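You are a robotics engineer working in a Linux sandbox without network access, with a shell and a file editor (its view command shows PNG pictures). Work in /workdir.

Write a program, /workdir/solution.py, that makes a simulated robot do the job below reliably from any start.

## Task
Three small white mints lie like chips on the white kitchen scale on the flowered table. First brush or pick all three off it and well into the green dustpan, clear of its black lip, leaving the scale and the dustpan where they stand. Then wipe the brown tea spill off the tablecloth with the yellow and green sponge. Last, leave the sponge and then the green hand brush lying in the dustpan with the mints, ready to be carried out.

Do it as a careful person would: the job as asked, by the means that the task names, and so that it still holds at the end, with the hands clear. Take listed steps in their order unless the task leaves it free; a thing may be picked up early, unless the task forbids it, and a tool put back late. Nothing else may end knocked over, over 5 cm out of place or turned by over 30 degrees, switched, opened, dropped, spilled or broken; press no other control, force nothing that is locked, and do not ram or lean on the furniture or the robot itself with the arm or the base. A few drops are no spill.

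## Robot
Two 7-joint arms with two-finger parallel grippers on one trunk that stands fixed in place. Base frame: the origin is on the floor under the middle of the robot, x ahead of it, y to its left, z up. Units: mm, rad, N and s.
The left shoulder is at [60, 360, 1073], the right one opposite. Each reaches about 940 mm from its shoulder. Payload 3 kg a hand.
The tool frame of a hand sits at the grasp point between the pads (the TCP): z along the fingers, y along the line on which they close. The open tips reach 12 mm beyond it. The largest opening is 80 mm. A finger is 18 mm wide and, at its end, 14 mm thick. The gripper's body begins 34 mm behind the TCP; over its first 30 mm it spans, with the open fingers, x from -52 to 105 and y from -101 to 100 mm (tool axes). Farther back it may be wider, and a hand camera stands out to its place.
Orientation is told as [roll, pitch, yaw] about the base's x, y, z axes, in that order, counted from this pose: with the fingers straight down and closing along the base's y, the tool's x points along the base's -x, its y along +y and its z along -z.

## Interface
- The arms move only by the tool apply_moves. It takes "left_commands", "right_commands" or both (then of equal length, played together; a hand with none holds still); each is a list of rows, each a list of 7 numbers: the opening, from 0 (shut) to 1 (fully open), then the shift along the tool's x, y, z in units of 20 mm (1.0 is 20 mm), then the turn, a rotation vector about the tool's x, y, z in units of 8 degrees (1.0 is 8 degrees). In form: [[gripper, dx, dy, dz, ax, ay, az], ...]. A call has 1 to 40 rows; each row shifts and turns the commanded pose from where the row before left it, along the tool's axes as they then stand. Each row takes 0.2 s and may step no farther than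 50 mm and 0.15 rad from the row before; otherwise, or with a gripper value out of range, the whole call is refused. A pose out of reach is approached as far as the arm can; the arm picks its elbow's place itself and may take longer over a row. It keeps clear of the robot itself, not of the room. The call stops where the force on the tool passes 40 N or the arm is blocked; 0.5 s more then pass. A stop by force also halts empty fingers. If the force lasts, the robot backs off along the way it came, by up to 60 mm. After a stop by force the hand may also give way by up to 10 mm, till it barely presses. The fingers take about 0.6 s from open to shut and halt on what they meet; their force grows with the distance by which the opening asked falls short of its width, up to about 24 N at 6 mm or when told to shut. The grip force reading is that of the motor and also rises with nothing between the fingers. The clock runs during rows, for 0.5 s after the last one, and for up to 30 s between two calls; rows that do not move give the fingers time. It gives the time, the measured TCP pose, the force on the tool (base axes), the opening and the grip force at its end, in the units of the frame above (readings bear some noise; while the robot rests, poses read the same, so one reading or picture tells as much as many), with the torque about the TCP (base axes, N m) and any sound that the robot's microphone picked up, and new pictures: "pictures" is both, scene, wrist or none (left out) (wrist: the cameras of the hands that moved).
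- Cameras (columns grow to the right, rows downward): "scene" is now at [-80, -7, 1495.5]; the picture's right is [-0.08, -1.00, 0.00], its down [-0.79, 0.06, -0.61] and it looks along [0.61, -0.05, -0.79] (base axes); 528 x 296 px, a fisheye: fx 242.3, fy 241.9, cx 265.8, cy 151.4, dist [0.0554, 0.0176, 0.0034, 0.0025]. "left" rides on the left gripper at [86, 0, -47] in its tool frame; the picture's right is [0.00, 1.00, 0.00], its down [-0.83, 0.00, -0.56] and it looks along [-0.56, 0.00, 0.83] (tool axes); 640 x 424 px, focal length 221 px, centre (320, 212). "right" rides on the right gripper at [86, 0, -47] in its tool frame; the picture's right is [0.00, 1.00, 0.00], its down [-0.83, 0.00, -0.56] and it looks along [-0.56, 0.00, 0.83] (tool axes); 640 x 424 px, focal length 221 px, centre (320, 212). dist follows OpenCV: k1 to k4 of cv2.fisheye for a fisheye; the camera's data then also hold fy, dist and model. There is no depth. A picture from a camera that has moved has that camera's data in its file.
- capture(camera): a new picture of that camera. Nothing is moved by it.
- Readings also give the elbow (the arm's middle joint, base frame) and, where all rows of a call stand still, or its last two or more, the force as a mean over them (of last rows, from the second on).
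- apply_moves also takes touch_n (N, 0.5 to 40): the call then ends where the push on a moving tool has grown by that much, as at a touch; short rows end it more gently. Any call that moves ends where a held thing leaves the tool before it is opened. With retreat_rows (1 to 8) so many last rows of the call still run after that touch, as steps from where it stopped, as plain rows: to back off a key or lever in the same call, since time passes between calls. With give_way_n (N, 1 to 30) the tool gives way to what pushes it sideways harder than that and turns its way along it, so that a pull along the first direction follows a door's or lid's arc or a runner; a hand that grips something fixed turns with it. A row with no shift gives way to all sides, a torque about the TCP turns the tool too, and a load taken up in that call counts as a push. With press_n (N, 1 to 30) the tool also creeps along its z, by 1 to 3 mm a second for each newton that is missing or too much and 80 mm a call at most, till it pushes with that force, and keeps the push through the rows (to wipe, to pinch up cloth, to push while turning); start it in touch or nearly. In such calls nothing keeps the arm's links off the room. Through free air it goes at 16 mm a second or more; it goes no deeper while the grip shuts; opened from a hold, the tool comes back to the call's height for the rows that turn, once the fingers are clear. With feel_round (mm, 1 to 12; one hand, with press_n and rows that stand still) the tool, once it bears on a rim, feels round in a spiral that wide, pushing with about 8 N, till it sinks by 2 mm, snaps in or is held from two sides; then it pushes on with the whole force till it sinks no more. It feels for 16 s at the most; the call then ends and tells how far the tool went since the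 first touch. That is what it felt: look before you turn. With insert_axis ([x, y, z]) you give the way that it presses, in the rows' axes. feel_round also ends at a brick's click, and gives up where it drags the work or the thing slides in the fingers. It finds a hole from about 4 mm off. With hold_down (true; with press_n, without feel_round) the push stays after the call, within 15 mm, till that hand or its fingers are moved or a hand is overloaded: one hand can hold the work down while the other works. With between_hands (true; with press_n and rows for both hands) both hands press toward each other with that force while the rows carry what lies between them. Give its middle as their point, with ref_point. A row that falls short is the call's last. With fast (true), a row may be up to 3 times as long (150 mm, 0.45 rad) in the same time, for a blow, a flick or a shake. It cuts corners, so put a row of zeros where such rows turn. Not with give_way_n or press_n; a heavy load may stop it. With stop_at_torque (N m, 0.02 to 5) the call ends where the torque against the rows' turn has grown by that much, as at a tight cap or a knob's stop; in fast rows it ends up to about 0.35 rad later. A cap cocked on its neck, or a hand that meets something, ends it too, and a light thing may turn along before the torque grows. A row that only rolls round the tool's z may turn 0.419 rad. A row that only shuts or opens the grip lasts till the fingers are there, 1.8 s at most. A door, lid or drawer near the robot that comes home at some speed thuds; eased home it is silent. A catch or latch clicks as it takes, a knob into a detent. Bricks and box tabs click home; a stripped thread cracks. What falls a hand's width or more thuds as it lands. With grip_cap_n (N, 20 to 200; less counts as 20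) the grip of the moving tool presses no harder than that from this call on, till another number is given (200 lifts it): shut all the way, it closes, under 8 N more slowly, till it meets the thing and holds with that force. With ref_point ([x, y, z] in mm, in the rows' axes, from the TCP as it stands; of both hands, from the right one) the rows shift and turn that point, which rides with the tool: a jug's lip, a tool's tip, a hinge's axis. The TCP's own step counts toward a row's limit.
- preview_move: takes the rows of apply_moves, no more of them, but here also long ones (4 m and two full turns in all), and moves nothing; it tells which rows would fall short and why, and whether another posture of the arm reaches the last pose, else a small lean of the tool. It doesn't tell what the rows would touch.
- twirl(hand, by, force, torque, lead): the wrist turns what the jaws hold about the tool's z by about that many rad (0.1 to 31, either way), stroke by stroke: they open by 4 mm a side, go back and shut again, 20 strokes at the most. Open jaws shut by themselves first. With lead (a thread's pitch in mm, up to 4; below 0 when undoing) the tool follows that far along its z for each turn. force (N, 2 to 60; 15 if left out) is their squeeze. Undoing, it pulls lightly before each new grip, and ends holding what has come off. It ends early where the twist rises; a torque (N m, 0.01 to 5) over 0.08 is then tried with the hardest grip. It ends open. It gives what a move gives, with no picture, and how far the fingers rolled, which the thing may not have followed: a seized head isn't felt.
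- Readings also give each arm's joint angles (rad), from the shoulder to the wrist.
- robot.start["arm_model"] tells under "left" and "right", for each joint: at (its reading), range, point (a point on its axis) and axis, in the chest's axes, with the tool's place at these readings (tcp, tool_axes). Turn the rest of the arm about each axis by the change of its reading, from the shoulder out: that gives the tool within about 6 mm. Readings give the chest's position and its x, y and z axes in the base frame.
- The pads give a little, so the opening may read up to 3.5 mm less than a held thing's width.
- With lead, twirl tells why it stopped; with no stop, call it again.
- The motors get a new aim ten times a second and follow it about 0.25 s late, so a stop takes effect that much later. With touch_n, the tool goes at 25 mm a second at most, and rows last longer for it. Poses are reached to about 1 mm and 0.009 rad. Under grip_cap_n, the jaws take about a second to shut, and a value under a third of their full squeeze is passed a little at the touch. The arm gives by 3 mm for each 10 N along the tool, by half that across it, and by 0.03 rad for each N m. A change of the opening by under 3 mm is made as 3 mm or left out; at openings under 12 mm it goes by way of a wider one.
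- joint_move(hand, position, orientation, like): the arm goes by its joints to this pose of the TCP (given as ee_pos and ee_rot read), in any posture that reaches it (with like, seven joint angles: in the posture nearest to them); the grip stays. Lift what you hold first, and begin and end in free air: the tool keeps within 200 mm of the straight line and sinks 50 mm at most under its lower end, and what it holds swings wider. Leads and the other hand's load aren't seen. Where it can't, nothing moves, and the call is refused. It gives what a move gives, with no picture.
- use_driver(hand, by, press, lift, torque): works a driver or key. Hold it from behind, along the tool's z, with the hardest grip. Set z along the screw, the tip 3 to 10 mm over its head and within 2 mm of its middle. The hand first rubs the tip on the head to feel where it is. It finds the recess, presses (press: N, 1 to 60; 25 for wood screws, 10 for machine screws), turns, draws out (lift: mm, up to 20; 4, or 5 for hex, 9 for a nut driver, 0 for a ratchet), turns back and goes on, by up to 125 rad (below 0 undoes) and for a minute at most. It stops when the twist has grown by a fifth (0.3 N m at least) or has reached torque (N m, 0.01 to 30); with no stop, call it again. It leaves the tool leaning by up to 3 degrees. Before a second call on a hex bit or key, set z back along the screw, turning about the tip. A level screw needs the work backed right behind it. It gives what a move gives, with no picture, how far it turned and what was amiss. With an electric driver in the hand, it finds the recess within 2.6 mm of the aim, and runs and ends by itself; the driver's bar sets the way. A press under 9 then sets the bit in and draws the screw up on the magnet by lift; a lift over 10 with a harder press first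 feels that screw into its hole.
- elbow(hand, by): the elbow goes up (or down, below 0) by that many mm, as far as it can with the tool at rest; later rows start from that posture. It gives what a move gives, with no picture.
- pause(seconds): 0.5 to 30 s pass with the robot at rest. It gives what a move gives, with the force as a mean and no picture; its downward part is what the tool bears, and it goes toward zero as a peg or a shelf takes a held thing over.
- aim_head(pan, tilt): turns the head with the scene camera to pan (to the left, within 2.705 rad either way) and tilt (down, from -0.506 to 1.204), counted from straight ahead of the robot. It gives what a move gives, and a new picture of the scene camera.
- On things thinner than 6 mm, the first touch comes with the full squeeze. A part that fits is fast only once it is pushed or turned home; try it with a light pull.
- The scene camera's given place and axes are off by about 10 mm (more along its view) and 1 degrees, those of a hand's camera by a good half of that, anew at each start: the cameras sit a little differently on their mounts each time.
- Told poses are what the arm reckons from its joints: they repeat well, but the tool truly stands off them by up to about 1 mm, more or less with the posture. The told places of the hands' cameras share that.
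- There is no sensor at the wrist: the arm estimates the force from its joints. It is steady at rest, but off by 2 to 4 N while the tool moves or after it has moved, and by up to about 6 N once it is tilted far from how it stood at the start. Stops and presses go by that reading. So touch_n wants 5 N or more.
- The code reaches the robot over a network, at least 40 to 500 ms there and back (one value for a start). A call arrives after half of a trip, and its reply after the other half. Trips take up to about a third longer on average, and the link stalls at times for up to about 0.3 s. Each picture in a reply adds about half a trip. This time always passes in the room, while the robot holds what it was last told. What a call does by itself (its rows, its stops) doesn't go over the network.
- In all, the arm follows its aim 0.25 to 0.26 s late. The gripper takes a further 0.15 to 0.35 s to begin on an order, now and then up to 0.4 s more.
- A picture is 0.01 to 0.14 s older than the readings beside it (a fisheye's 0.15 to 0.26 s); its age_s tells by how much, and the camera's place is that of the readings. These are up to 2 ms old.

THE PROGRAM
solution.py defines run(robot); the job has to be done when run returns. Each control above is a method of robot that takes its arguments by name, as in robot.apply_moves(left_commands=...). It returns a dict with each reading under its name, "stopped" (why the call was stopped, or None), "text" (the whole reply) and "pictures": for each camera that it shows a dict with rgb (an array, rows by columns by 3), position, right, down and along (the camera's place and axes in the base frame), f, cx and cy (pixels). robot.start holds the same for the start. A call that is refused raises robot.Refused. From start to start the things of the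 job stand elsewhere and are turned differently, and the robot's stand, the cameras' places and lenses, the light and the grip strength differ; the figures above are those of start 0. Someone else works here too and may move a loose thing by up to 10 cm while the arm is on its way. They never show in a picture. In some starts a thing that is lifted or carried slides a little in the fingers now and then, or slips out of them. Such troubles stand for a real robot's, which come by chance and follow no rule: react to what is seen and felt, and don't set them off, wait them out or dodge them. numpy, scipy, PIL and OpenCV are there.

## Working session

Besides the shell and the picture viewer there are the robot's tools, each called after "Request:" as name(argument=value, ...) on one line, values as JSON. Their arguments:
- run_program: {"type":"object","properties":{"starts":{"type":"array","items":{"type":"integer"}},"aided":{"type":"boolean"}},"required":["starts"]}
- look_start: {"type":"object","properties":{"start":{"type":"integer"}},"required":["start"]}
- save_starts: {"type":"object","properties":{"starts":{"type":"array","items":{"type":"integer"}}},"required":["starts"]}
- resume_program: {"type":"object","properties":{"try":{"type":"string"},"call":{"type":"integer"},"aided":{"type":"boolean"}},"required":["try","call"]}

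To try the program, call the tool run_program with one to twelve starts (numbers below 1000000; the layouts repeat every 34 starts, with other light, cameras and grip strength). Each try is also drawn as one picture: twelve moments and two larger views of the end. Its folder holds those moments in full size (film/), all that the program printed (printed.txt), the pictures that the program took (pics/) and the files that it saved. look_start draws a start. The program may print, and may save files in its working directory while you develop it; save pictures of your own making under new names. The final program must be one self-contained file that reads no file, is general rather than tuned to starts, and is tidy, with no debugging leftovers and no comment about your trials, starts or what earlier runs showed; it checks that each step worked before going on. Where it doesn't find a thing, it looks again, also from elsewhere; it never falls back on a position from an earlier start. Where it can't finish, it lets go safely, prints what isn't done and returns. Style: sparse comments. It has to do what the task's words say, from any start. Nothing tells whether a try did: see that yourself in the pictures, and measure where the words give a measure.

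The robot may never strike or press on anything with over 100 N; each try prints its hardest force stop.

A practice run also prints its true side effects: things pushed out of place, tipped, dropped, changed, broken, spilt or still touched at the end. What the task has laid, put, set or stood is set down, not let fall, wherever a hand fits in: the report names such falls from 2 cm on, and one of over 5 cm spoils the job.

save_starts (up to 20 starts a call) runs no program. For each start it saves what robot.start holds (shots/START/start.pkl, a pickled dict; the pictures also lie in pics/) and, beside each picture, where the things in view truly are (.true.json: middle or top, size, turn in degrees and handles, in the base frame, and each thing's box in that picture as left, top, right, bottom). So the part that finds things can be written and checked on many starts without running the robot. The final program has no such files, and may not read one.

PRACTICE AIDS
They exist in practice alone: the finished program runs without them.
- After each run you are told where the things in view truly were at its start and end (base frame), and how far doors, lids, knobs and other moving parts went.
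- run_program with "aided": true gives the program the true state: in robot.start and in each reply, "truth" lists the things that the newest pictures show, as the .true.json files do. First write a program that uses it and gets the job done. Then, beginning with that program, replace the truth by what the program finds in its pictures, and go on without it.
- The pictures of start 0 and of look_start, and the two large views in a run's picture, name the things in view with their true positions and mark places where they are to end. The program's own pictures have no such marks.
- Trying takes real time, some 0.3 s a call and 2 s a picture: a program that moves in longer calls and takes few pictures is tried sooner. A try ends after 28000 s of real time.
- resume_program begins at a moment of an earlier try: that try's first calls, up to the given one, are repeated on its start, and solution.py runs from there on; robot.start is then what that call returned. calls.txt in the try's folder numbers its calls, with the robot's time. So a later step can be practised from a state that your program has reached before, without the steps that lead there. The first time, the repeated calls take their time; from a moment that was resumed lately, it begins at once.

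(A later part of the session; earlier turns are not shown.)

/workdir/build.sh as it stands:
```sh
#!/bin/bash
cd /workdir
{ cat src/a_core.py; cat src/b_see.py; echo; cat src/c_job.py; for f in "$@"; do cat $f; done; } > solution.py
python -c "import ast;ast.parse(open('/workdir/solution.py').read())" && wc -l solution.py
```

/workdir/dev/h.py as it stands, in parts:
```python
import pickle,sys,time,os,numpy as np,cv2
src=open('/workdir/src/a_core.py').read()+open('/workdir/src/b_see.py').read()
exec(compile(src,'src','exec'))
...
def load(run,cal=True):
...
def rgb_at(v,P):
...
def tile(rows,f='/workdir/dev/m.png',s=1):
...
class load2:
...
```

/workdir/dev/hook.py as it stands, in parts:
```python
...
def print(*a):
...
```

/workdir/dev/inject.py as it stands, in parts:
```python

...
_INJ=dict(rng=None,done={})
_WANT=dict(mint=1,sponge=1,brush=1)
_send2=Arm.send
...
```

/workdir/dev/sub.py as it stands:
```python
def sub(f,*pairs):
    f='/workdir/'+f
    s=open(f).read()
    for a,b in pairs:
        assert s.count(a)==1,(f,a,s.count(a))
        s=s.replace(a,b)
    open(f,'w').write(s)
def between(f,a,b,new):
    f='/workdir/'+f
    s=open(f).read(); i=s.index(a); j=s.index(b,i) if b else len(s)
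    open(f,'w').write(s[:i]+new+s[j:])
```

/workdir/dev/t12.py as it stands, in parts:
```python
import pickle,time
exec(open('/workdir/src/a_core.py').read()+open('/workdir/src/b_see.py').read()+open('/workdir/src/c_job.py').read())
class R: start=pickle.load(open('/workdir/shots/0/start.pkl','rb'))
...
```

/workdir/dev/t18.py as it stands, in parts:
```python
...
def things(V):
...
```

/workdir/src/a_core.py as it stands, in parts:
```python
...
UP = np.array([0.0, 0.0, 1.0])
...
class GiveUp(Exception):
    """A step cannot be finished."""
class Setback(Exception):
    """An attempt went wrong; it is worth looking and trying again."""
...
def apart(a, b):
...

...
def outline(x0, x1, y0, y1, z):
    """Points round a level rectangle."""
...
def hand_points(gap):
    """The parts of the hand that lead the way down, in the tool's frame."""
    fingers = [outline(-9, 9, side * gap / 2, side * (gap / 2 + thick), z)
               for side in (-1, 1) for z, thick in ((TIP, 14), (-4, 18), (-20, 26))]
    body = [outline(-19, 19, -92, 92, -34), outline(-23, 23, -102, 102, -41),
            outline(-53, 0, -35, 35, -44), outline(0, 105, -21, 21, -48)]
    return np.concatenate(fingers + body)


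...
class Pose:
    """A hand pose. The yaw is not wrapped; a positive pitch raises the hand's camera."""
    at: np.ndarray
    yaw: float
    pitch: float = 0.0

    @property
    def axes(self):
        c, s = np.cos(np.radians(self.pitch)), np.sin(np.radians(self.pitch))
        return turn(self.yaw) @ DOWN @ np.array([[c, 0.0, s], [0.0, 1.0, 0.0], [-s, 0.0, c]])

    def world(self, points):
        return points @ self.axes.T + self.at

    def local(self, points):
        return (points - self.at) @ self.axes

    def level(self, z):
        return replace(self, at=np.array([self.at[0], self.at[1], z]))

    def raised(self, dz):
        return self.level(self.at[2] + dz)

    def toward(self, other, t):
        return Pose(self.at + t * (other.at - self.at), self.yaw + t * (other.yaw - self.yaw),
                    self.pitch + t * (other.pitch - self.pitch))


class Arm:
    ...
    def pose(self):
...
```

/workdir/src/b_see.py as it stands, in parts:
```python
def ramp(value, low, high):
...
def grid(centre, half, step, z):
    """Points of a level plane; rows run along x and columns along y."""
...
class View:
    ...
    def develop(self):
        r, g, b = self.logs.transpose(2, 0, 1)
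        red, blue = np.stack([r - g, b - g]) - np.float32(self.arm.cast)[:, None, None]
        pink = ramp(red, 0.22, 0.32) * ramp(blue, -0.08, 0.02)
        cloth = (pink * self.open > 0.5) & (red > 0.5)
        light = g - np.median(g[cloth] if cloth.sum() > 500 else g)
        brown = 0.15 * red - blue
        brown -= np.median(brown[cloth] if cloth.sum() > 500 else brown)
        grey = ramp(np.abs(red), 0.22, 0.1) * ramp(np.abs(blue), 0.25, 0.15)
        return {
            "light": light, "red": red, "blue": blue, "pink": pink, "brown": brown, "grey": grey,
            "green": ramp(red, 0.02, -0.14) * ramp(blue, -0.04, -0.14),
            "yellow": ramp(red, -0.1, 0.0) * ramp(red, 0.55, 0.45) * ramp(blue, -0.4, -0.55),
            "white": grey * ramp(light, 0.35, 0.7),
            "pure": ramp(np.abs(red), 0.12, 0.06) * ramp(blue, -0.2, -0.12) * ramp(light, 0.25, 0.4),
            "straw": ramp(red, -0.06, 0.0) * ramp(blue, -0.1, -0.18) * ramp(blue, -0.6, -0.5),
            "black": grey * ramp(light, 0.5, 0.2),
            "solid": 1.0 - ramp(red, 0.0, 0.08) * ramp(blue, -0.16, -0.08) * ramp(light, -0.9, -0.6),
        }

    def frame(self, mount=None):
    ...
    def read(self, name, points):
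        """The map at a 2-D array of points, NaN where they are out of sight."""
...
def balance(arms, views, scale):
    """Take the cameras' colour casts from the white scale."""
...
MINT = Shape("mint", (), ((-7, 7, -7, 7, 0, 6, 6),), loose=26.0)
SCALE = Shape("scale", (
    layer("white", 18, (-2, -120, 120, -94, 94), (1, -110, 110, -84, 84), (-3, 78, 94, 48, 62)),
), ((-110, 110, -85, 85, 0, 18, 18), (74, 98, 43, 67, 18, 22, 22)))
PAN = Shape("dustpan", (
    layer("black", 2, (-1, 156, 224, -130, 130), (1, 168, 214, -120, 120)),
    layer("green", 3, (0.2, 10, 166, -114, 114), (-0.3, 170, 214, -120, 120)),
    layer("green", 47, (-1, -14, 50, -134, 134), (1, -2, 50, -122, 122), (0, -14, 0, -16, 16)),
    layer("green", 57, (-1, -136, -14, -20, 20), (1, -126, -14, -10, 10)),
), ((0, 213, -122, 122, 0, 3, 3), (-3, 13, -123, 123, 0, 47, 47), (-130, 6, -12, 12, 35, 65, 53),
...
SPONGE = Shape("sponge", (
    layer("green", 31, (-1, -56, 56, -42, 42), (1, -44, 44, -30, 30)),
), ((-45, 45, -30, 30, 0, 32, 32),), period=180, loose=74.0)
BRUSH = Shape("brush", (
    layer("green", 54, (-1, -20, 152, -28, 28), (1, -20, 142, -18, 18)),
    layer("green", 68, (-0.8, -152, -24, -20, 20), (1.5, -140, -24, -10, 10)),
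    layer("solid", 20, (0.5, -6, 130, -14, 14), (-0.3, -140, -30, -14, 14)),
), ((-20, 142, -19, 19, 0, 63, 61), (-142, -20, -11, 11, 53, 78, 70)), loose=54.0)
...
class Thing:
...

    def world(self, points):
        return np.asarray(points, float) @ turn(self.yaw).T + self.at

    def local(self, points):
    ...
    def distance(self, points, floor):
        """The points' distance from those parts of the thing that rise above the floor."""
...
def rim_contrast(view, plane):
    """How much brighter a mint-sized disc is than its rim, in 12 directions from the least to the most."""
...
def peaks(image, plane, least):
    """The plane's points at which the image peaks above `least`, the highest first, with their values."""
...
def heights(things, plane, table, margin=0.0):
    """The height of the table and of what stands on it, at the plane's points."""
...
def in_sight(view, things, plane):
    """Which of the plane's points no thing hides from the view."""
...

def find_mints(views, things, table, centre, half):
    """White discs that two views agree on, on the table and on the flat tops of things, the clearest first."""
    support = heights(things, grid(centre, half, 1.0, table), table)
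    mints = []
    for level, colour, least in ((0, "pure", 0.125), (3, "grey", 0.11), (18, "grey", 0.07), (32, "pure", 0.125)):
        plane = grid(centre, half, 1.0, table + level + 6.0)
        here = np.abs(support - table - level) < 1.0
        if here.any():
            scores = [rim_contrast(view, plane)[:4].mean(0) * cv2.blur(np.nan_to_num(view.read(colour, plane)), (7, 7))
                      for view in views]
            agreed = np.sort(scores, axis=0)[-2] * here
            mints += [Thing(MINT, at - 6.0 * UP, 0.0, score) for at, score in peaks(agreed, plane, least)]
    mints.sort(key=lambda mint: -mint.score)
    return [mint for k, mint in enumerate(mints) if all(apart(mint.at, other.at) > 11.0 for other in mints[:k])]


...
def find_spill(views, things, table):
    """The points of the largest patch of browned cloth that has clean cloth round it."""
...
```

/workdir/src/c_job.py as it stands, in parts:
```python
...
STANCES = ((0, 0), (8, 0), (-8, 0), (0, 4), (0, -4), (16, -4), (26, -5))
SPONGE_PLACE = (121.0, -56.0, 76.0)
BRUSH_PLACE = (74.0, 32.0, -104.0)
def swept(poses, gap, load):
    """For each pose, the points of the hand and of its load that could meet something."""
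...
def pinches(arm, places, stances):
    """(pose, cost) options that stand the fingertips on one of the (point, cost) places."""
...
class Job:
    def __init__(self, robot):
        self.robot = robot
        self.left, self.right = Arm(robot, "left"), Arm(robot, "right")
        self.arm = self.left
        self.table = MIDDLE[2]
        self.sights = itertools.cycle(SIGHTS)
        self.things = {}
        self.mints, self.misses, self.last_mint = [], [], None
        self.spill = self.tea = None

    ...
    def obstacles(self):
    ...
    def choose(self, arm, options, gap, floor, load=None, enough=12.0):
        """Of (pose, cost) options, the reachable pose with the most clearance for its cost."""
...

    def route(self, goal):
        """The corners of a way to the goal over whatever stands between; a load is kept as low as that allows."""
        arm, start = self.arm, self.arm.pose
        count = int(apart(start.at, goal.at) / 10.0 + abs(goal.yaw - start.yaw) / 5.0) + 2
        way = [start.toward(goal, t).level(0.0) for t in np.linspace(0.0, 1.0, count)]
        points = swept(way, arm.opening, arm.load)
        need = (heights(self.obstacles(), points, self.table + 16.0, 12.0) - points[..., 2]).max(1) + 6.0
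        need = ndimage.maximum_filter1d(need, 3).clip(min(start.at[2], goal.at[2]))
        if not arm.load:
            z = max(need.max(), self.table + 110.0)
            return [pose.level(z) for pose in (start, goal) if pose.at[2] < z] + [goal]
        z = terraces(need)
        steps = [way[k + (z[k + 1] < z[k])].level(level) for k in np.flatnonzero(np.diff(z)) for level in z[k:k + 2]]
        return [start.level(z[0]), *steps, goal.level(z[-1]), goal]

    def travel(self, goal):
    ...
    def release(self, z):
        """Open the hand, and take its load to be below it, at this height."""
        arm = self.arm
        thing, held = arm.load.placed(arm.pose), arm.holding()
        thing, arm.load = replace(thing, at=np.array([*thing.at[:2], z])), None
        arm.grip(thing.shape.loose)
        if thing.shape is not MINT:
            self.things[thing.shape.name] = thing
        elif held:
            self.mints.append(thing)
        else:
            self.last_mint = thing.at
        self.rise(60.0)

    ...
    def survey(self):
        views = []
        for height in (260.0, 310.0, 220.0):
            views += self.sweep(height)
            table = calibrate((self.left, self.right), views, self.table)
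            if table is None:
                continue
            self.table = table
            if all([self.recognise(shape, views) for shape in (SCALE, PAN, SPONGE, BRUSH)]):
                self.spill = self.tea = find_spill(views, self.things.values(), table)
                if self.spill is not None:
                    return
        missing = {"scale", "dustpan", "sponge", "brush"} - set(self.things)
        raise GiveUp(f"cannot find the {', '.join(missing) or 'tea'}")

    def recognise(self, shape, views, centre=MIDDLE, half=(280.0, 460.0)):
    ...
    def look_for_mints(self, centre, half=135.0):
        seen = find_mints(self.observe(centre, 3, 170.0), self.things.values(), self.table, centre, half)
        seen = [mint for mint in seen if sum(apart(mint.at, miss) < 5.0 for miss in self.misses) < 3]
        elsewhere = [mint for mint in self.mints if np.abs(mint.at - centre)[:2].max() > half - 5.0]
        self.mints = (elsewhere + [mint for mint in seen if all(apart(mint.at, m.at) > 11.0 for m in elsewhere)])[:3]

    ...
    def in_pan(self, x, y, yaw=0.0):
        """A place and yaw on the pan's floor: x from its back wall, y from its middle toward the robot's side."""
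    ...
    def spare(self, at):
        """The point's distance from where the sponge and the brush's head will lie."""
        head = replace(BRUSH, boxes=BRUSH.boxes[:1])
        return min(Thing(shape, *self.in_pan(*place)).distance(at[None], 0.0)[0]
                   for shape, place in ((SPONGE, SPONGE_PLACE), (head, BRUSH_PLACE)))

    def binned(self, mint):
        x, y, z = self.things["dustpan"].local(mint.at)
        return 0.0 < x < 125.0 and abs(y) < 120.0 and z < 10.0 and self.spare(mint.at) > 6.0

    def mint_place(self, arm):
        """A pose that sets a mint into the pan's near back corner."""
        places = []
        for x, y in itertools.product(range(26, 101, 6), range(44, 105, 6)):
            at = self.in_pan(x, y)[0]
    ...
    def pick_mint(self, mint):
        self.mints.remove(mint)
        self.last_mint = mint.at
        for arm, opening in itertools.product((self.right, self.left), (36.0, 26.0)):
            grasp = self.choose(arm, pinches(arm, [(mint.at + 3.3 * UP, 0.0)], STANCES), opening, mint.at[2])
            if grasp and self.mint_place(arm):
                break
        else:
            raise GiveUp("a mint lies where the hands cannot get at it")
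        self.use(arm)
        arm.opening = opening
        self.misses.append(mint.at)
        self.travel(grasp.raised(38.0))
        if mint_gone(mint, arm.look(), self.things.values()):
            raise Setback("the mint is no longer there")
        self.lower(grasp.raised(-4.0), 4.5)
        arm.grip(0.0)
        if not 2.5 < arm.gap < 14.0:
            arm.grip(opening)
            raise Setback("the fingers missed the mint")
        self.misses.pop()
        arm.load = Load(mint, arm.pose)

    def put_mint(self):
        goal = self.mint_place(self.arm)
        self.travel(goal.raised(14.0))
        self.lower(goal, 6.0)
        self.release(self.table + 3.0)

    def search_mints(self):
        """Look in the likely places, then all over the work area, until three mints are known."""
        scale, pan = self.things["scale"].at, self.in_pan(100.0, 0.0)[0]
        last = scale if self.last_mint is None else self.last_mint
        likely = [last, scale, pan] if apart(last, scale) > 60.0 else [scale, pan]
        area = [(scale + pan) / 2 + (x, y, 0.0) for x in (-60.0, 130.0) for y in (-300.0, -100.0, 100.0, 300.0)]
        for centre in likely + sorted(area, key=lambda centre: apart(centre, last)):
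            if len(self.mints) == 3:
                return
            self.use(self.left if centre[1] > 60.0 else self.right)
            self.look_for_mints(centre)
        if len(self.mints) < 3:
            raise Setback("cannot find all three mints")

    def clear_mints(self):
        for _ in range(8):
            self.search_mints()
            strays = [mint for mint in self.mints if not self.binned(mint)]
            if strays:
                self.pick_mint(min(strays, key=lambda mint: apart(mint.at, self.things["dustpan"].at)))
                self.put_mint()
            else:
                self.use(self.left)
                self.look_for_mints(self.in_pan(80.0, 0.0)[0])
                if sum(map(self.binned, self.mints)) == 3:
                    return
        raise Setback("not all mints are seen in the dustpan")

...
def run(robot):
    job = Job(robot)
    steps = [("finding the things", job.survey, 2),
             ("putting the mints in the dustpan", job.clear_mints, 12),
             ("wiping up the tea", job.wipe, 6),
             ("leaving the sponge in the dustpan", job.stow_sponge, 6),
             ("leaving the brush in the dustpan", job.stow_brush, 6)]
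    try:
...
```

```bash
cd /workdir && cat > dev/t26.py <<'E'
import pickle,numpy as np,collections
A=pickle.load(open('dev/cands.pkl','rb'))
T=[a for a in A if a[2]]; F=[a for a in A if not a[2]]
print(len(T),len(F))
print(collections.Counter((a[0],tuple(np.round(np.array(a[4])/10))) for a in T).most_common(30))
for a in T[:5]: print(a)
E
python dev/t26.py; python - <<'E'
import pickle
S=pickle.load(open('/workdir/runs/015_start35/views.pkl','rb'))
for t in S[0]['truth']: print(t)
E
```

```text
404 1947
[(('013_start9', (np.float64(58.0), np.float64(-9.0))), 154), (('013_start0', (np.float64(56.0), np.float64(5.0))), 66), (('013_start13', (np.float64(50.0), np.float64(6.0))), 14), (('013_start13', (np.float64(49.0), np.float64(10.0))), 13), (('013_start3', (np.float64(65.0), np.float64(-6.0))), 13), (('013_start13', (np.float64(51.0), np.float64(6.0))), 12), (('014_start38', (np.float64(56.0), np.float64(-15.0))), 12), (('013_start3', (np.float64(60.0), np.float64(-9.0))), 11), (('014_start34', (np.float64(55.0), np.float64(7.0))), 11), (('013_start4', (np.float64(54.0), np.float64(-5.0))), 10), (('013_start3', (np.float64(68.0), np.float64(-9.0))), 9), (('014_start37', (np.float64(52.0), np.float64(9.0))), 8), (('013_start6', (np.float64(56.0), np.float64(-4.0))), 7), (('013_start0', (np.float64(61.0), np.float64(-9.0))), 6), (('013_start0', (np.float64(56.0), np.float64(6.0))), 6), (('014_start35', (np.float64(52.0), np.float64(-10.0))), 6), (('013_start3', (np.float64(68.0), np.float64(-10.0))), 4), (('013_start6', (np.float64(59.0), np.float64(-12.0))), 4), (('013_start6', (np.float64(59.0), np.float64(-11.0))), 4), (('013_start6', (np.float64(56.0), np.float64(-3.0))), 4), (('014_start35', (np.float64(52.0), np.float64(-11.0))), 4), (('014_start40', (np.float64(51.0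), np.float64(5.0))), 4), (('013_start0', (np.float64(62.0), np.float64(-9.0))), 3), (('013_start4', (np.float64(55.0), np.float64(-5.0))), 3), (('013_start6', (np.float64(60.0), np.float64(-11.0))), 3), (('014_start35', (np.float64(53.0), np.float64(-10.0))), 3), (('013_start6', (np.float64(60.0), np.float64(-12.0))), 2), (('014_start40', (np.float64(52.0), np.float64(6.0))), 2), (('014_start40', (np.float64(52.0), np.float64(5.0))), 2), (('013_start11', (np.float64(61.0), np.float64(-4.0))), 1)]
('013_start0', 12, True, 180, [614.0, -90.0], 0.20000000298023224, [[np.float32(0.2), np.float32(-0.012770651), np.float32(-0.022036053), np.float32(1.0061419)], [np.float32(0.2), np.float32(-0.025855562), np.float32(-0.01634338), np.float32(1.0295281)], [np.float32(0.2), np.float32(-0.0129947625), np.float32(-0.025696933), np.float32(1.0007188)]])
('013_start0', 12, True, 180, [614.0, -90.0], 0.20000000298023224, [[np.float32(0.2), np.float32(-0.013910181), np.float32(-0.020659687), np.float32(1.010526)], [np.float32(0.2), np.float32(-0.025905054), np.float32(-0.01697798), np.float32(1.0296222)], [np.float32(0.2), np.float32(-0.0129856), np.float32(-0.025902174), np.float32(1.0003953)]])
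('013_start0', 12, True, 180, [614.0, -89.0], 0.20000000298023224, [[np.float32(0.2), np.float32(-0.014628019), np.float32(-0.018919846), np.float32(1.0160766)], [np.float32(0.2), np.float32(-0.02645935), np.float32(-0.01745288), np.float32(1.0301989)], [np.float32(0.18466073), np.float32(-0.012338975), np.float32(-0.025728112), np.float32(1.0007573)]])
('013_start0', 12, True, 180, [614.0, -90.0], 0.20000000298023224, [[np.float32(0.2), np.float32(-0.012770651), np.float32(-0.022036053), np.float32(1.0061419)], [np.float32(0.2), np.float32(-0.025855562), np.float32(-0.01634338), np.float32(1.0295281)], [np.float32(0.2), np.float32(-0.0129947625), np.float32(-0.025696933), np.float32(1.0007188)]])
('013_start0', 12, True, 180, [614.0, -90.0], 0.20000000298023224, [[np.float32(0.2), np.float32(-0.013910181), np.float32(-0.020659687), np.float32(1.010526)], [np.float32(0.2), np.float32(-0.025905054), np.float32(-0.01697798), np.float32(1.0296222)], [np.float32(0.2), np.float32(-0.0129856), np.float32(-0.025902174), np.float32(1.0003953)]])
{'name': 'mint', 'centre': [506.0, -288.0, 771.0], 'size': [13.0, 13.0, 6.0], 'yaw': -46.0, 'tilt': 0, 'foot_top_z': [768.0, 774.0]}
{'name': 'dustpan', 'centre': [550.0, 192.0, 782.0], 'size': [343.0, 245.0, 64.0], 'yaw': 90.0, 'tilt': 0, 'foot_top_z': [750.0, 814.0], 'handles': [[550.0, 74.0, 799.0]]}
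{'name': 'mint', 'centre': [481.0, -175.0, 771.0], 'size': [13.0, 13.0, 6.0], 'yaw': -128.0, 'tilt': 0, 'foot_top_z': [768.0, 774.0]}
{'name': 'mint', 'centre': [553.0, -135.0, 771.0], 'size': [13.0, 13.0, 6.0], 'yaw': 148.0, 'tilt': 0, 'foot_top_z': [768.0, 774.0]}
{'name': 'sponge', 'centre': [491.0, -46.0, 766.0], 'corners': [[438.0, -54.0, 767.0], [519.0, -92.0, 779.0], [544.0, -38.0, 767.0], [463.0, 0.0, 753.0]], 'top_z': 782.0}
{'name': 'hand brush', 'centre': [750.0, 60.0, 789.0], 'size': [284.0, 36.0, 78.0], 'yaw': 90.0, 'tilt': 0, 'foot_top_z': [750.0, 828.0], 'handles': [[750.0, -25.0, 813.0]]}
{'name': 'marker pen', 'centre': [800.0, 240.0, 759.0], 'size': [135.0, 20.0, 18.0], 'yaw': 102.0, 'tilt': 0, 'foot_top_z': [750.0, 768.0]}
{'name': 'long loose string', 'centre': [926.0, 156.0, 766.0], 'corners': [[816.0, 144.0, 751.0], [1046.0, 118.0, 811.0], [1046.0, 118.0, 811.0], [816.0, 144.0, 751.0]], 'top_z': 811.0}
{'name': 'kitchen scale tare button', 'centre': [656.0, -155.0, 769.0], 'handles': [[656.0, -155.0, 771.0]], 'moves': 'slides', 'axis': [0.0, 0.0, -1.0], 'now': -0.0, 'shut_open': [0.0, 2.0]}
{'name': 'long loose string', 'centre': [937.0, 174.0, 762.0], 'corners': [[842.0, 80.0, 751.0], [842.0, 80.0, 751.0], [1053.0, 219.0, 802.0], [984.0, 238.0, 775.0]], 'top_z': 802.0}
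{'name': 'long loose string', 'centre': [928.0, 78.0, 760.0], 'corners': [[857.0, -59.0, 751.0], [857.0, -59.0, 751.0], [1033.0, 182.0, 796.0], [1033.0, 182.0, 796.0]], 'top_z': 796.0}
{'name': 'finished bucket', 'centre': [770.0, 465.0, 825.0], 'size': [171.0, 175.0, 149.0], 'yaw': 160.0, 'tilt': 0, 'foot_top_z': [750.0, 899.0]}
{'name': 'long loose string', 'centre': [955.0, 76.0, 765.0], 'corners': [[888.0, 79.0, 751.0], [905.0, 33.0, 751.0], [1054.0, 81.0, 808.0], [997.0, 136.0, 789.0]], 'top_z': 808.0}
{'name': 'long loose string', 'centre': [941.0, 290.0, 759.0], 'corners': [[843.0, 338.0, 751.0], [1010.0, 207.0, 790.0], [1010.0, 207.0, 790.0], [843.0, 338.0, 751.0]], 'top_z': 790.0}
{'name': 'single paper bucket', 'centre': [853.0, -191.0, 824.0], 'size': [171.0, 171.0, 149.0], 'yaw': 101.0, 'tilt': 82, 'foot_top_z': [699.0, 950.0]}
{'name': 'kitchen scale', 'centre': [570.0, -210.0, 759.0], 'size': [170.0, 220.0, 18.0], 'yaw': 90.0, 'tilt': 0, 'foot_top_z': [750.0, 768.0]}
```

```bash
cd /workdir && cat > dev/t26.py <<'E'
import pickle,numpy as np,collections
np.set_printoptions(precision=2,suppress=True,linewidth=200)
A=pickle.load(open('dev/cands.pkl','rb'))
seen=set(); B=[]
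for a in A:
    k=(a[0],a[1],tuple(np.round(np.array(a[4])/8)))
    if k in seen: continue
    seen.add(k); B.append(a)
T=[a for a in B if a[2]]; F=[a for a in B if not a[2]]
print(len(T),len(F))
def feat(a):
    f=np.array(a[6],float); o=np.argsort(-f[:,0]*(np.abs(f[:,1])<0.3))[:2]
    return np.r_[a[5],f[o].mean(0)]
print('true'); 
for a in sorted(T,key=lambda a:a[5])[:14]: print(a[:5],feat(a))
X=np.array([feat(a) for a in T]); print(np.percentile(X,[0,5,50,95,100],axis=0))
print('false')
for a in sorted(F,key=lambda a:-a[5])[:40]: print(a[:2],a[4],feat(a))
E
python dev/t26.py
```

```text
57 1947
true
('013_start0', 113, True, 180, [561.0, 52.0]) [ 0.16  0.17 -0.01 -0.05  0.68]
('013_start5', 12, True, 180, [417.0, -124.0]) [ 0.17  0.18  0.   -0.05  0.7 ]
('013_start11', 29, True, 95, [607.0, -44.0]) [ 0.2   0.2   0.   -0.    0.91]
('013_start0', 12, True, 180, [614.0, -90.0]) [ 0.2   0.2  -0.02 -0.02  1.02]
('013_start0', 16, True, 180, [560.0, 52.0]) [ 0.2   0.2  -0.01 -0.02  0.6 ]
('013_start0', 16, True, 180, [560.0, 53.0]) [ 0.2   0.2  -0.01 -0.02  0.6 ]
('013_start0', 25, True, 180, [559.0, 53.0]) [ 0.2   0.2  -0.   -0.02  0.5 ]
('013_start0', 25, True, 180, [560.0, 52.0]) [ 0.2   0.2  -0.   -0.02  0.5 ]
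('013_start0', 29, True, 180, [561.0, 54.0]) [ 0.2   0.2  -0.   -0.04  0.69]
('013_start0', 65, True, 180, [562.0, 53.0]) [ 0.2   0.2  -0.   -0.02  0.59]
('013_start0', 68, True, 180, [560.0, 53.0]) [ 0.2   0.2  -0.   -0.03  0.4 ]
('013_start0', 92, True, 180, [560.0, 54.0]) [ 0.2   0.2  -0.01 -0.02  0.66]
('013_start0', 123, True, 180, [561.0, 54.0]) [ 0.2   0.2  -0.   -0.04  0.57]
('013_start0', 143, True, 180, [560.0, 54.0]) [ 0.2   0.2  -0.02 -0.02  0.58]
[[ 0.16  0.17 -0.03 -0.05  0.4 ]
 [ 0.2   0.2  -0.02 -0.04  0.49]
 [ 0.2   0.2  -0.01 -0.04  0.93]
 [ 0.2   0.2   0.   -0.02  1.02]
 [ 0.2   0.2   0.01 -0.    1.04]]
false
('013_start13', 64) [708.0, 167.0] [0.19 0.19 0.09 0.03 0.32]
('013_start13', 34) [707.0, 166.0] [0.19 0.2  0.09 0.02 0.5 ]
('013_start13', 47) [707.0, 166.0] [0.19 0.19 0.09 0.02 0.35]
('013_start13', 77) [707.0, 166.0] [0.19 0.19 0.09 0.02 0.4 ]
('013_start6', 12) [653.0, -33.0] [0.18 0.18 0.07 0.02 0.75]
('014_start36', 12) [424.0, 183.0] [0.18 0.2  0.11 0.04 0.45]
('013_start13', 84) [424.0, 135.0] [0.18 0.18 0.1  0.01 0.57]
('014_start39', 12) [372.0, 133.0] [0.17 0.2  0.11 0.04 0.42]
('014_start36', 20) [421.0, 184.0] [0.17 0.19 0.11 0.03 0.4 ]
('014_start36', 33) [424.0, 184.0] [0.17 0.19 0.11 0.02 0.51]
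('013_start6', 16) [652.0, -31.0] [0.17 0.18 0.09 0.02 0.66]
('013_start6', 16) [657.0, -3.0] [0.16 0.17 0.1  0.02 0.64]
('014_start36', 16) [421.0, 184.0] [0.16 0.19 0.11 0.03 0.42]
('013_start13', 12) [424.0, 134.0] [0.16 0.2  0.12 0.03 0.44]
('013_start13', 68) [898.0, 51.0] [0.16 0.17 0.1  0.03 0.73]
('013_start0', 56) [607.0, -399.0] [0.16 0.17 0.11 0.03 0.57]
('014_start37', 12) [423.0, 134.0] [0.16 0.19 0.11 0.03 0.41]
('014_start39', 39) [655.0, 161.0] [0.16 0.16 0.08 0.03 0.54]
('013_start6', 12) [657.0, -5.0] [0.16 0.17 0.1  0.02 0.71]
('014_start36', 24) [421.0, 185.0] [0.16 0.18 0.12 0.03 0.43]
('014_start36', 12) [501.0, 184.0] [0.16 0.16 0.09 0.03 0.22]
('013_start4', 12) [471.0, 82.0] [0.16 0.17 0.11 0.   0.63]
('014_start39', 33) [749.0, -91.0] [0.16 0.18 0.11 0.04 0.58]
('013_start13', 41) [557.0, -347.0] [0.16 0.18 0.12 0.03 0.59]
('013_start0', 16) [474.0, 83.0] [0.16 0.2  0.13 0.02 0.33]
('013_start6', 25) [420.0, 83.0] [0.15 0.2  0.12 0.04 0.36]
('013_start9', 12) [473.0, 81.0] [0.15 0.17 0.11 0.01 0.54]
('013_start0', 68) [551.0, 85.0] [ 0.15  0.16  0.1   0.04 -0.02]
('014_start41', 12) [422.0, 85.0] [ 0.15  0.18  0.09 -0.    0.34]
('013_start5', 12) [371.0, 129.0] [0.15 0.18 0.12 0.02 0.42]
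('013_start0', 182) [821.0, 232.0] [0.15 0.18 0.12 0.   0.5 ]
('013_start11', 15) [609.0, -295.0] [0.15 0.18 0.12 0.04 0.65]
('013_start5', 111) [510.0, -348.0] [0.15 0.18 0.12 0.05 0.62]
('013_start5', 15) [510.0, -348.0] [0.15 0.18 0.12 0.05 0.63]
('014_start39', 24) [654.0, 165.0] [ 0.15  0.19  0.   -0.03  0.47]
('013_start0', 47) [612.0, -398.0] [0.15 0.18 0.12 0.03 0.67]
('013_start5', 65) [510.0, -348.0] [0.15 0.18 0.12 0.05 0.6 ]
('014_start36', 12) [478.0, 20.0] [ 0.15  0.17 -0.01 -0.02  1.02]
('013_start0', 155) [607.0, -399.0] [0.15 0.16 0.11 0.03 0.59]
('014_start35', 8) [501.0, -297.0] [ 0.15  0.16  0.   -0.02  0.98]
```

```bash
cd /workdir && cat >> dev/t26.py <<'E'
print('false, pure')
G=[a for a in F if abs(feat(a)[2])<0.06 and feat(a)[3]>-0.12 and feat(a)[4]>0.25]
for a in sorted(G,key=lambda a:-a[5])[:40]: print(a[:2],a[4],feat(a))
E
python dev/t26.py | sed -n '/false, pure/,$p'; cat dev/t22.py dev/vm.py
```

```text
false, pure
('014_start39', 24) [654.0, 165.0] [ 0.15  0.19  0.   -0.03  0.47]
('014_start36', 12) [478.0, 20.0] [ 0.15  0.17 -0.01 -0.02  1.02]
('014_start35', 8) [501.0, -297.0] [ 0.15  0.16  0.   -0.02  0.98]
('013_start13', 44) [702.0, 165.0] [ 0.14  0.17  0.02 -0.03  0.43]
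('015_start35', 8) [502.0, -297.0] [ 0.14  0.15 -0.   -0.01  0.99]
('013_start13', 74) [703.0, 165.0] [ 0.12  0.14  0.06 -0.01  0.43]
('013_start13', 61) [702.0, 165.0] [0.11 0.13 0.05 0.01 0.37]
('013_start5', 32) [633.0, 278.0] [ 0.11  0.13 -0.01 -0.08  0.42]
('014_start39', 18) [652.0, 164.0] [ 0.11  0.13 -0.01 -0.03  0.47]
('013_start0', 71) [737.0, 93.0] [0.11 0.11 0.06 0.01 0.59]
('013_start0', 182) [738.0, 93.0] [0.1  0.11 0.06 0.01 0.61]
('013_start3', 35) [691.0, 146.0] [ 0.1   0.12  0.03 -0.01  0.56]
('014_start39', 39) [766.0, 191.0] [ 0.1   0.1  -0.02 -0.02  1.12]
('013_start5', 52) [627.0, 304.0] [ 0.09  0.1   0.02 -0.04  0.27]
('013_start0', 29) [737.0, 93.0] [0.09 0.11 0.06 0.01 0.7 ]
('013_start13', 18) [577.0, 124.0] [ 0.09  0.12  0.01 -0.05  0.38]
('013_start0', 83) [852.0, 202.0] [ 0.09  0.09 -0.01 -0.01  1.14]
('013_start6', 16) [667.0, 84.0] [0.09 0.1  0.04 0.02 0.63]
('014_start39', 39) [779.0, 141.0] [0.09 0.09 0.05 0.02 0.8 ]
('013_start0', 71) [730.0, 248.0] [ 0.08  0.11  0.06 -0.05  0.36]
('013_start5', 42) [632.0, 279.0] [ 0.08  0.1   0.01 -0.06  0.36]
('013_start13', 22) [677.0, 304.0] [ 0.08  0.11 -0.04 -0.06  0.48]
('013_start13', 34) [802.0, 252.0] [ 0.08  0.08 -0.01 -0.01  1.04]
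('013_start0', 97) [734.0, 229.0] [ 0.08  0.09 -0.04 -0.1   0.47]
('013_start5', 75) [627.0, 305.0] [ 0.08  0.1  -0.02 -0.1   0.46]
('013_start0', 117) [728.0, 255.0] [ 0.08  0.09 -0.01 -0.07  0.4 ]
('013_start0', 107) [732.0, 229.0] [ 0.08  0.09  0.03 -0.04  0.45]
('013_start13', 47) [841.0, 270.0] [0.08 0.08 0.06 0.03 0.77]
('013_start13', 51) [800.0, 255.0] [ 0.08  0.08 -0.   -0.    1.08]
('013_start13', 47) [801.0, 253.0] [ 0.08  0.08 -0.01 -0.01  0.98]
('013_start0', 127) [734.0, 229.0] [ 0.07  0.09  0.02 -0.05  0.48]
('014_start39', 39) [780.0, 183.0] [0.07 0.08 0.05 0.03 0.81]
('013_start13', 74) [502.0, 127.0] [ 0.07  0.11 -0.   -0.08  0.29]
('013_start0', 113) [628.0, 74.0] [ 0.07  0.12 -0.03 -0.09  0.26]
('013_start13', 51) [841.0, 271.0] [0.07 0.08 0.06 0.03 0.89]
('013_start0', 83) [867.0, 132.0] [ 0.07  0.08 -0.01 -0.02  1.14]
('015_start41', 18) [698.0, 182.0] [ 0.07  0.1  -0.02 -0.1   0.53]
('013_start13', 34) [816.0, 181.0] [ 0.07  0.07 -0.01 -0.01  1.02]
('013_start13', 64) [815.0, 182.0] [ 0.07  0.08 -0.01 -0.01  0.92]
('013_start0', 77) [852.0, 200.0] [ 0.07  0.07 -0.   -0.02  1.01]
import sys; sys.path.insert(0,'dev')
from h import *
rows=[]
for a in sys.argv[1:]:
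    run,idx,at=a.split(':'); V=load2(run); at=[float(x) for x in at.split(',')]
    rows.append([rgb_at(V[int(i)],grid(at,45,0.4,at[2]+6)) for i in idx.split(',')])
tile(rows)
import pickle,sys,cv2,numpy as np
# vm.py cols scale run:idx,idx ...
ims=[]
for a in sys.argv[3:]:
    d,ii=a.split(':'); S=pickle.load(open(f'runs/{d}/views.pkl','rb'))
    for i in ii.split(','):
        im=S[int(i)]['pic']['rgb'][...,::-1].copy(); cv2.putText(im,f"{d} {i} {S[int(i)].get('tag','')}",(3,16),0,.6,(0,255,255),2); ims.append(im)
c=int(sys.argv[1])
while len(ims)%c: ims.append(ims[0]*0)
M=np.vstack([np.hstack(ims[i:i+c]) for i in range(0,len(ims),c)]); s=float(sys.argv[2])
cv2.imwrite('dev/m.png',cv2.resize(M,None,fx=s,fy=s,interpolation=cv2.INTER_AREA))
```

```bash
cd /workdir && python dev/t22.py 014_start39:24,25,26:654,165,750 014_start36:12,13,14:478,20,750 014_start35:8,9,10:501,-297,750 013_start13:44,45,46:702,165,750
```

```text
(no output)
```

View /workdir/dev/m.png

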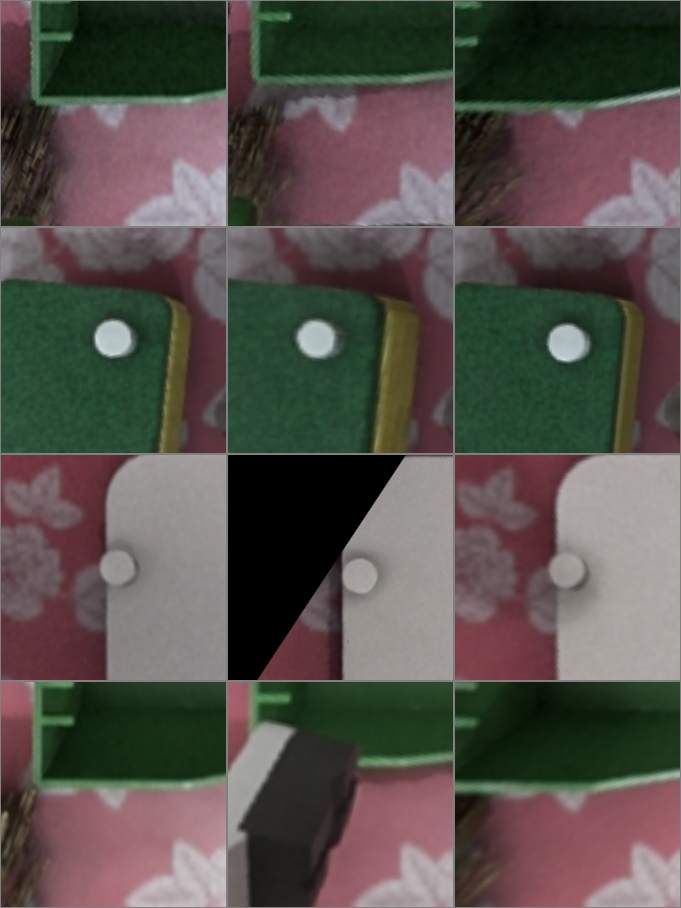

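```bash
cd /workdir && python - <<'E'
import sys; sys.path.insert(0,'dev')
from sub import *
sub('src/b_see.py',
 ('"pure": ramp(np.abs(red), 0.12, 0.06) * ramp(blue, -0.2, -0.12) * ramp(light, 0.25, 0.4),','"pure": ramp(np.abs(red), 0.09, 0.04) * ramp(blue, -0.16, -0.1) * ramp(light, 0.15, 0.35),'),
 ('period=180, loose=74.0)','period=180, loose=74.0, least=0.75)'))
sub('src/c_job.py',
 ('''            if table is None:
                continue
            self.table = table
            if all([self.recognise(shape, views) for shape in (SCALE, PAN, SPONGE, BRUSH)]):
                self.spill = self.tea = find_spill(views, self.things.values(), table)
''','''            if table is None:
                continue
            self.table = table
            if self.recognise(SCALE, views):
                balance((self.left, self.right), views, self.things["scale"])
            if all([self.recognise(shape, views) for shape in (SCALE, PAN, SPONGE, BRUSH)]):
                self.spill = self.tea = find_spill(views, self.things.values(), table)
'''))
E
ls shots | head -30; cat > dev/t27.py <<'E'
# where can a stray mint be grasped?
import sys,pickle,numpy as np
exec(compile(open('/workdir/src/a_core.py').read()+open('/workdir/src/b_see.py').read()+open('/workdir/src/c_job.py').read(),'src','exec'))
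class R: pass
def job(dx=0,dy=0):
    r=R(); r.start=pickle.load(open('shots/0/start.pkl','rb')); j=Job(r); o=np.array([dx,dy,0.])
    j.things={'scale':Thing(SCALE,np.array([620,-260,750.])+o,0),'dustpan':Thing(PAN,np.array([600,100,750.])+o,90),
      'sponge':Thing(SPONGE,np.array([540,-96,750.])+o,-25),'brush':Thing(BRUSH,np.array([800,10,750.])+o,90)}
    return j
def row(x):
    j=job(); s=''
    for y in range(140,-141,-7):
        at=j.in_pan(x,y)[0]; at[2]=heights(j.things.values(),at[None,None],750.)[0,0] if x>0 else 750
        if at[2]>760: at[2]=753
        c='.'
        for arm,op in itertools.product((j.right,j.left),(36.,26.,20.)):
            if j.choose(arm,pinches(arm,[(at+3.3*UP,0.)],STANCES),op,at[2]): c={36:'#',26:'+',20:'-'}[op]; break
        s+=c
    return '%4d %s'%(x,s)
if __name__=='__main__':
    from multiprocessing import Pool
    with Pool(2) as p: print(*p.map(row,list(range(-80,-9,7))+[7,14,20,27,34,41]),sep='\n')
E
time python dev/t27.py
```

```text
0
1
10
11
12
13
14
15
16
17
18
19
2
3
4
5
6
7
8
9
 -80 ##############..............#############
 -73 ##############.............##############
 -66 ################.........################
 -59 ################.........##############.#
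 -52 ################.........##############.#
 -45 ###########+++++.........++++++####++++..
 -38 ########++-...................++-+-......
 -31 ######---................................
 -24 #####....................................
 -17 #####....................................
 -10 #####....................................
   7 #################.......##############...
  14 ##.##....................................
  20 ##.##....................................
  27 ##.##....+#####################..........
  34 ##.##....+#####################+.........
  41 ##.##...-+#####################+.....#...
real	1m47.078s
user	3m10.836s
sys	0m0.076s
```

```bash
cd /workdir && python - <<'E'
import sys; sys.path.insert(0,'dev')
from sub import *
sub('src/a_core.py',
 ('''    """The parts of the hand that lead the way down, in the tool's frame."""
    fingers = [outline(-9, 9, side * gap / 2, side * (gap / 2 + thick), z)
''','''    """The parts of the hand that lead the way down, in the tool's frame; for mints, with the fingers' travel."""
    inner = gap / 2 if gap > 40.0 else 7.0
    fingers = [outline(-9, 9, side * inner, side * (gap / 2 + thick), z)
'''))
sub('src/b_see.py',
 ('''    def world(self, points):
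        return np.asarray(points, float)''','''    @property
    def base(self):
        return replace(self, shape=replace(self.shape, boxes=self.shape.boxes[:1]))

    def world(self, points):
        return np.asarray(points, float)'''))
between('src/b_see.py','def find_mints','    mints.sort(','''def find_mints(views, things, table, centre, half):
    """White discs that two views agree on, on the cloth and on the flat tops of things, the clearest first."""
    support = heights([thing.base for thing in things], grid(centre, half, 1.0, table), table)
    mints = []
    for level, colour, least in ((0, "pure", 0.125), (3, "grey", 0.11), (18, "grey", 0.07), (32, "pure", 0.125)):
        plane = grid(centre, half, 1.0, table + level + 6.0)
        here = np.abs(support - table - level) < 1.0
        if here.any():
            scores = [rim_contrast(view, plane)[:4].mean(0) * cv2.blur(np.nan_to_num(view.read(colour, plane)), (7, 7))
                      * (in_sight(view, things, plane) if level == 0 else 1.0) for view in views]
            agreed = np.sort(scores, axis=0)[-2] * here
            mints += [Thing(MINT, at - 6.0 * UP, 0.0, score) for at, score in peaks(agreed, plane, least)]
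''')
sub('src/c_job.py',
 ('self.mints, self.misses, self.last_mint = [], [], None','self.mints, self.handled, self.last_mint = [], [], None'),
 ('''    def route(self, goal):''','''    def lowest(self, poses):
        """For each pose, the least height at which the hand and its load pass over what stands there."""
        points = swept([pose.level(0.0) for pose in poses], self.arm.opening, self.arm.load)
        return (heights(self.obstacles(), points, self.table + 16.0, 12.0) - points[..., 2]).max(1) + 6.0

    def route(self, goal):'''),
 ('''        way = [start.toward(goal, t).level(0.0) for t in np.linspace(0.0, 1.0, count)]
        points = swept(way, arm.opening, arm.load)
        need = (heights(self.obstacles(), points, self.table + 16.0, 12.0) - points[..., 2]).max(1) + 6.0
        need = ndimage.maximum_filter1d(need, 3).clip(min(start.at[2], goal.at[2]))
''','''        way = [start.toward(goal, t) for t in np.linspace(0.0, 1.0, count)]
        need = ndimage.maximum_filter1d(self.lowest(way), 3).clip(min(start.at[2], goal.at[2]))
'''),
 ('''            self.mints.append(thing)
''','''            self.mints.append(thing)
            self.handled.append(thing.at)
'''),
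 ('''        seen = [mint for mint in seen if sum(apart(mint.at, miss) < 5.0 for miss in self.misses) < 3]
''','''        seen = [mint for mint in seen if self.binned(mint) or self.tries(mint) < 4]
'''),
 ('''        head = replace(BRUSH, boxes=BRUSH.boxes[:1])
        return min(Thing(shape, *self.in_pan(*place)).distance(at[None], 0.0)[0]
                   for shape, place in ((SPONGE, SPONGE_PLACE), (head, BRUSH_PLACE)))
''','''        return min(Thing(shape, *self.in_pan(*place)).base.distance(at[None], 0.0)[0]
                   for shape, place in ((SPONGE, SPONGE_PLACE), (BRUSH, BRUSH_PLACE)))
'''),
 ('''and z < 10.0 and self.spare(mint.at) > 6.0
''','''and z < 10.0

    def tries(self, mint):
        """How often a hand has gone for a mint at this place or set one down there."""
        return sum(apart(mint.at, place) < 8.0 for place in self.handled)
'''),
 ('''        self.last_mint = mint.at
        for arm''','''        self.handled.append(mint.at)
        self.last_mint = mint.at
        for arm'''),
 ('raise GiveUp("a mint lies','raise Setback("a mint lies'),
 ('''        self.misses.append(mint.at)
''',''),
 ('''        self.misses.pop()
''',''),
 ('''        goal = self.mint_place(self.arm)
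        self.travel(goal.raised(14.0))
''','''        start, goal = self.arm.pose, self.mint_place(self.arm)
        # The way leads past the pan's handle, not over it.
        if self.things["dustpan"].local(start.at)[0] < -170.0:
            bend = replace(start.toward(goal, 0.6), at=self.in_pan(-140.0, 72.0)[0])
            self.travel(bend.level(self.lowest([bend])[0]))
        self.travel(goal.raised(14.0))
'''),
 ('''        for centre in likely + sorted(area, key=lambda centre: apart(centre, last)):''','''        for centre in 2 * (likely + sorted(area, key=lambda centre: apart(centre, last))):'''),
 ('raise Setback("cannot find all three mints")','raise GiveUp("a mint cannot be found or reached")'),
 ('''if not self.binned(mint)]
''','''if not (self.binned(mint) and self.tries(mint))]
'''),
 ('job.clear_mints, 12)','job.clear_mints, 20)'))
E
sed -i 's/_WANT=dict(mint=1,sponge=1,brush=1)/_WANT=dict(mint=2,sponge=0,brush=0)/' dev/inject.py
sed -i "s/from h import \*/from h import *\nfrom multiprocessing import Pool/" dev/t18.py; time python dev/t18.py 'runs/01[45]*'
```

```text
18 67 [0.105 0.132 0.169]
0 6 [0.162 0.181 0.2  ]
3 55 [0.16 0.2  0.2 ]
32 1 [0.2 0.2 0.2]
0
Counter({('start39', (435.0, 157.0, 759.0)): 1})
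real	0m51.368s
user	0m54.082s
sys	0m3.929s
```

```bash
cd /workdir && grep -n "435.0, 157" runs/014_start39/log.txt | cut -c1-60 | head -20; python - <<'E'
import sys; sys.path.insert(0,'dev')
from h import *
V=load2('014_start39'); print(V.pan.at, V.pan.local(np.array([435,157,759.])))
I=[i for i,d in enumerate(V.S) if any(t['name']=='mint' and t['centre'][:2]==[435,157] for t in d['truth'])]
print(I)
tile([[rgb_at(V[i],grid((435,157),30,0.4,759)) for i in I[k:k+6]] for k in (0,6)])
E
```

```text
86:  look 16 [('mint', [435.0, 157.0, 759.0], -57.0, 95), ('
110:  look 17 [('mint', [435.0, 157.0, 759.0], -57.0, 95), (
134:  look 18 [('mint', [435.0, 157.0, 759.0], -57.0, 95), (
136:  look 19 [('mint', [435.0, 157.0, 759.0], -57.0, 95), (
138:  look 20 [('mint', [435.0, 157.0, 759.0], -57.0, 95), (
142:  look 21 [('mint', [435.0, 157.0, 759.0], -57.0, 95), (
144:  look 22 [('mint', [435.0, 157.0, 759.0], -57.0, 95), (
146:  look 23 [('mint', [435.0, 157.0, 759.0], -57.0, 95), (
150:  look 24 [('mint', [435.0, 157.0, 759.0], -57.0, 95), (
152:  look 25 [('mint', [435.0, 157.0, 759.0], -57.0, 95), (
154:  look 26 [('mint', [435.0, 157.0, 759.0], -57.0, 95), (
158:  look 27 [('mint', [435.0, 157.0, 759.0], -57.0, 95), (
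160:  look 28 [('mint', [435.0, 157.0, 759.0], -57.0, 95), (
162:  look 29 [('mint', [435.0, 157.0, 759.0], -57.0, 95), (
165:  look 30 [('mint', [435.0, 157.0, 759.0], -57.0, 95), (
167:  look 31 [('mint', [435.0, 157.0, 759.0], -57.0, 95), (
169:  look 32 [('mint', [435.0, 157.0, 759.0], -57.0, 95), (
172:  look 33 [('mint', [435.0, 157.0, 759.0], -57.0, 95), (
174:  look 34 [('mint', [435.0, 157.0, 759.0], -57.0, 95), (
176:  look 35 [('mint', [435.0, 157.0, 759.0], -57.0, 95), (
[500. 150. 750.] [ 7. 65.  9.]
[16, 17, 18, 19, 20, 21, 22, 23, 24, 25, 26, 27, 28, 29, 30, 31, 32, 33, 34, 35, 36, 37, 38, 41]
```

View /workdir/dev/m.png

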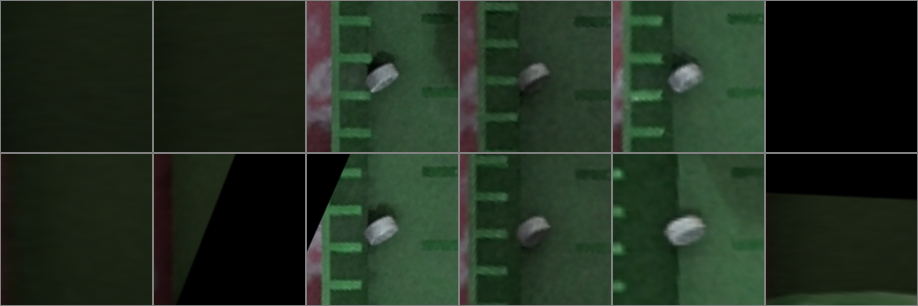

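```bash
cd /workdir && ./build.sh dev/hook.py dev/inject.py
```

```text
1139 solution.py
```

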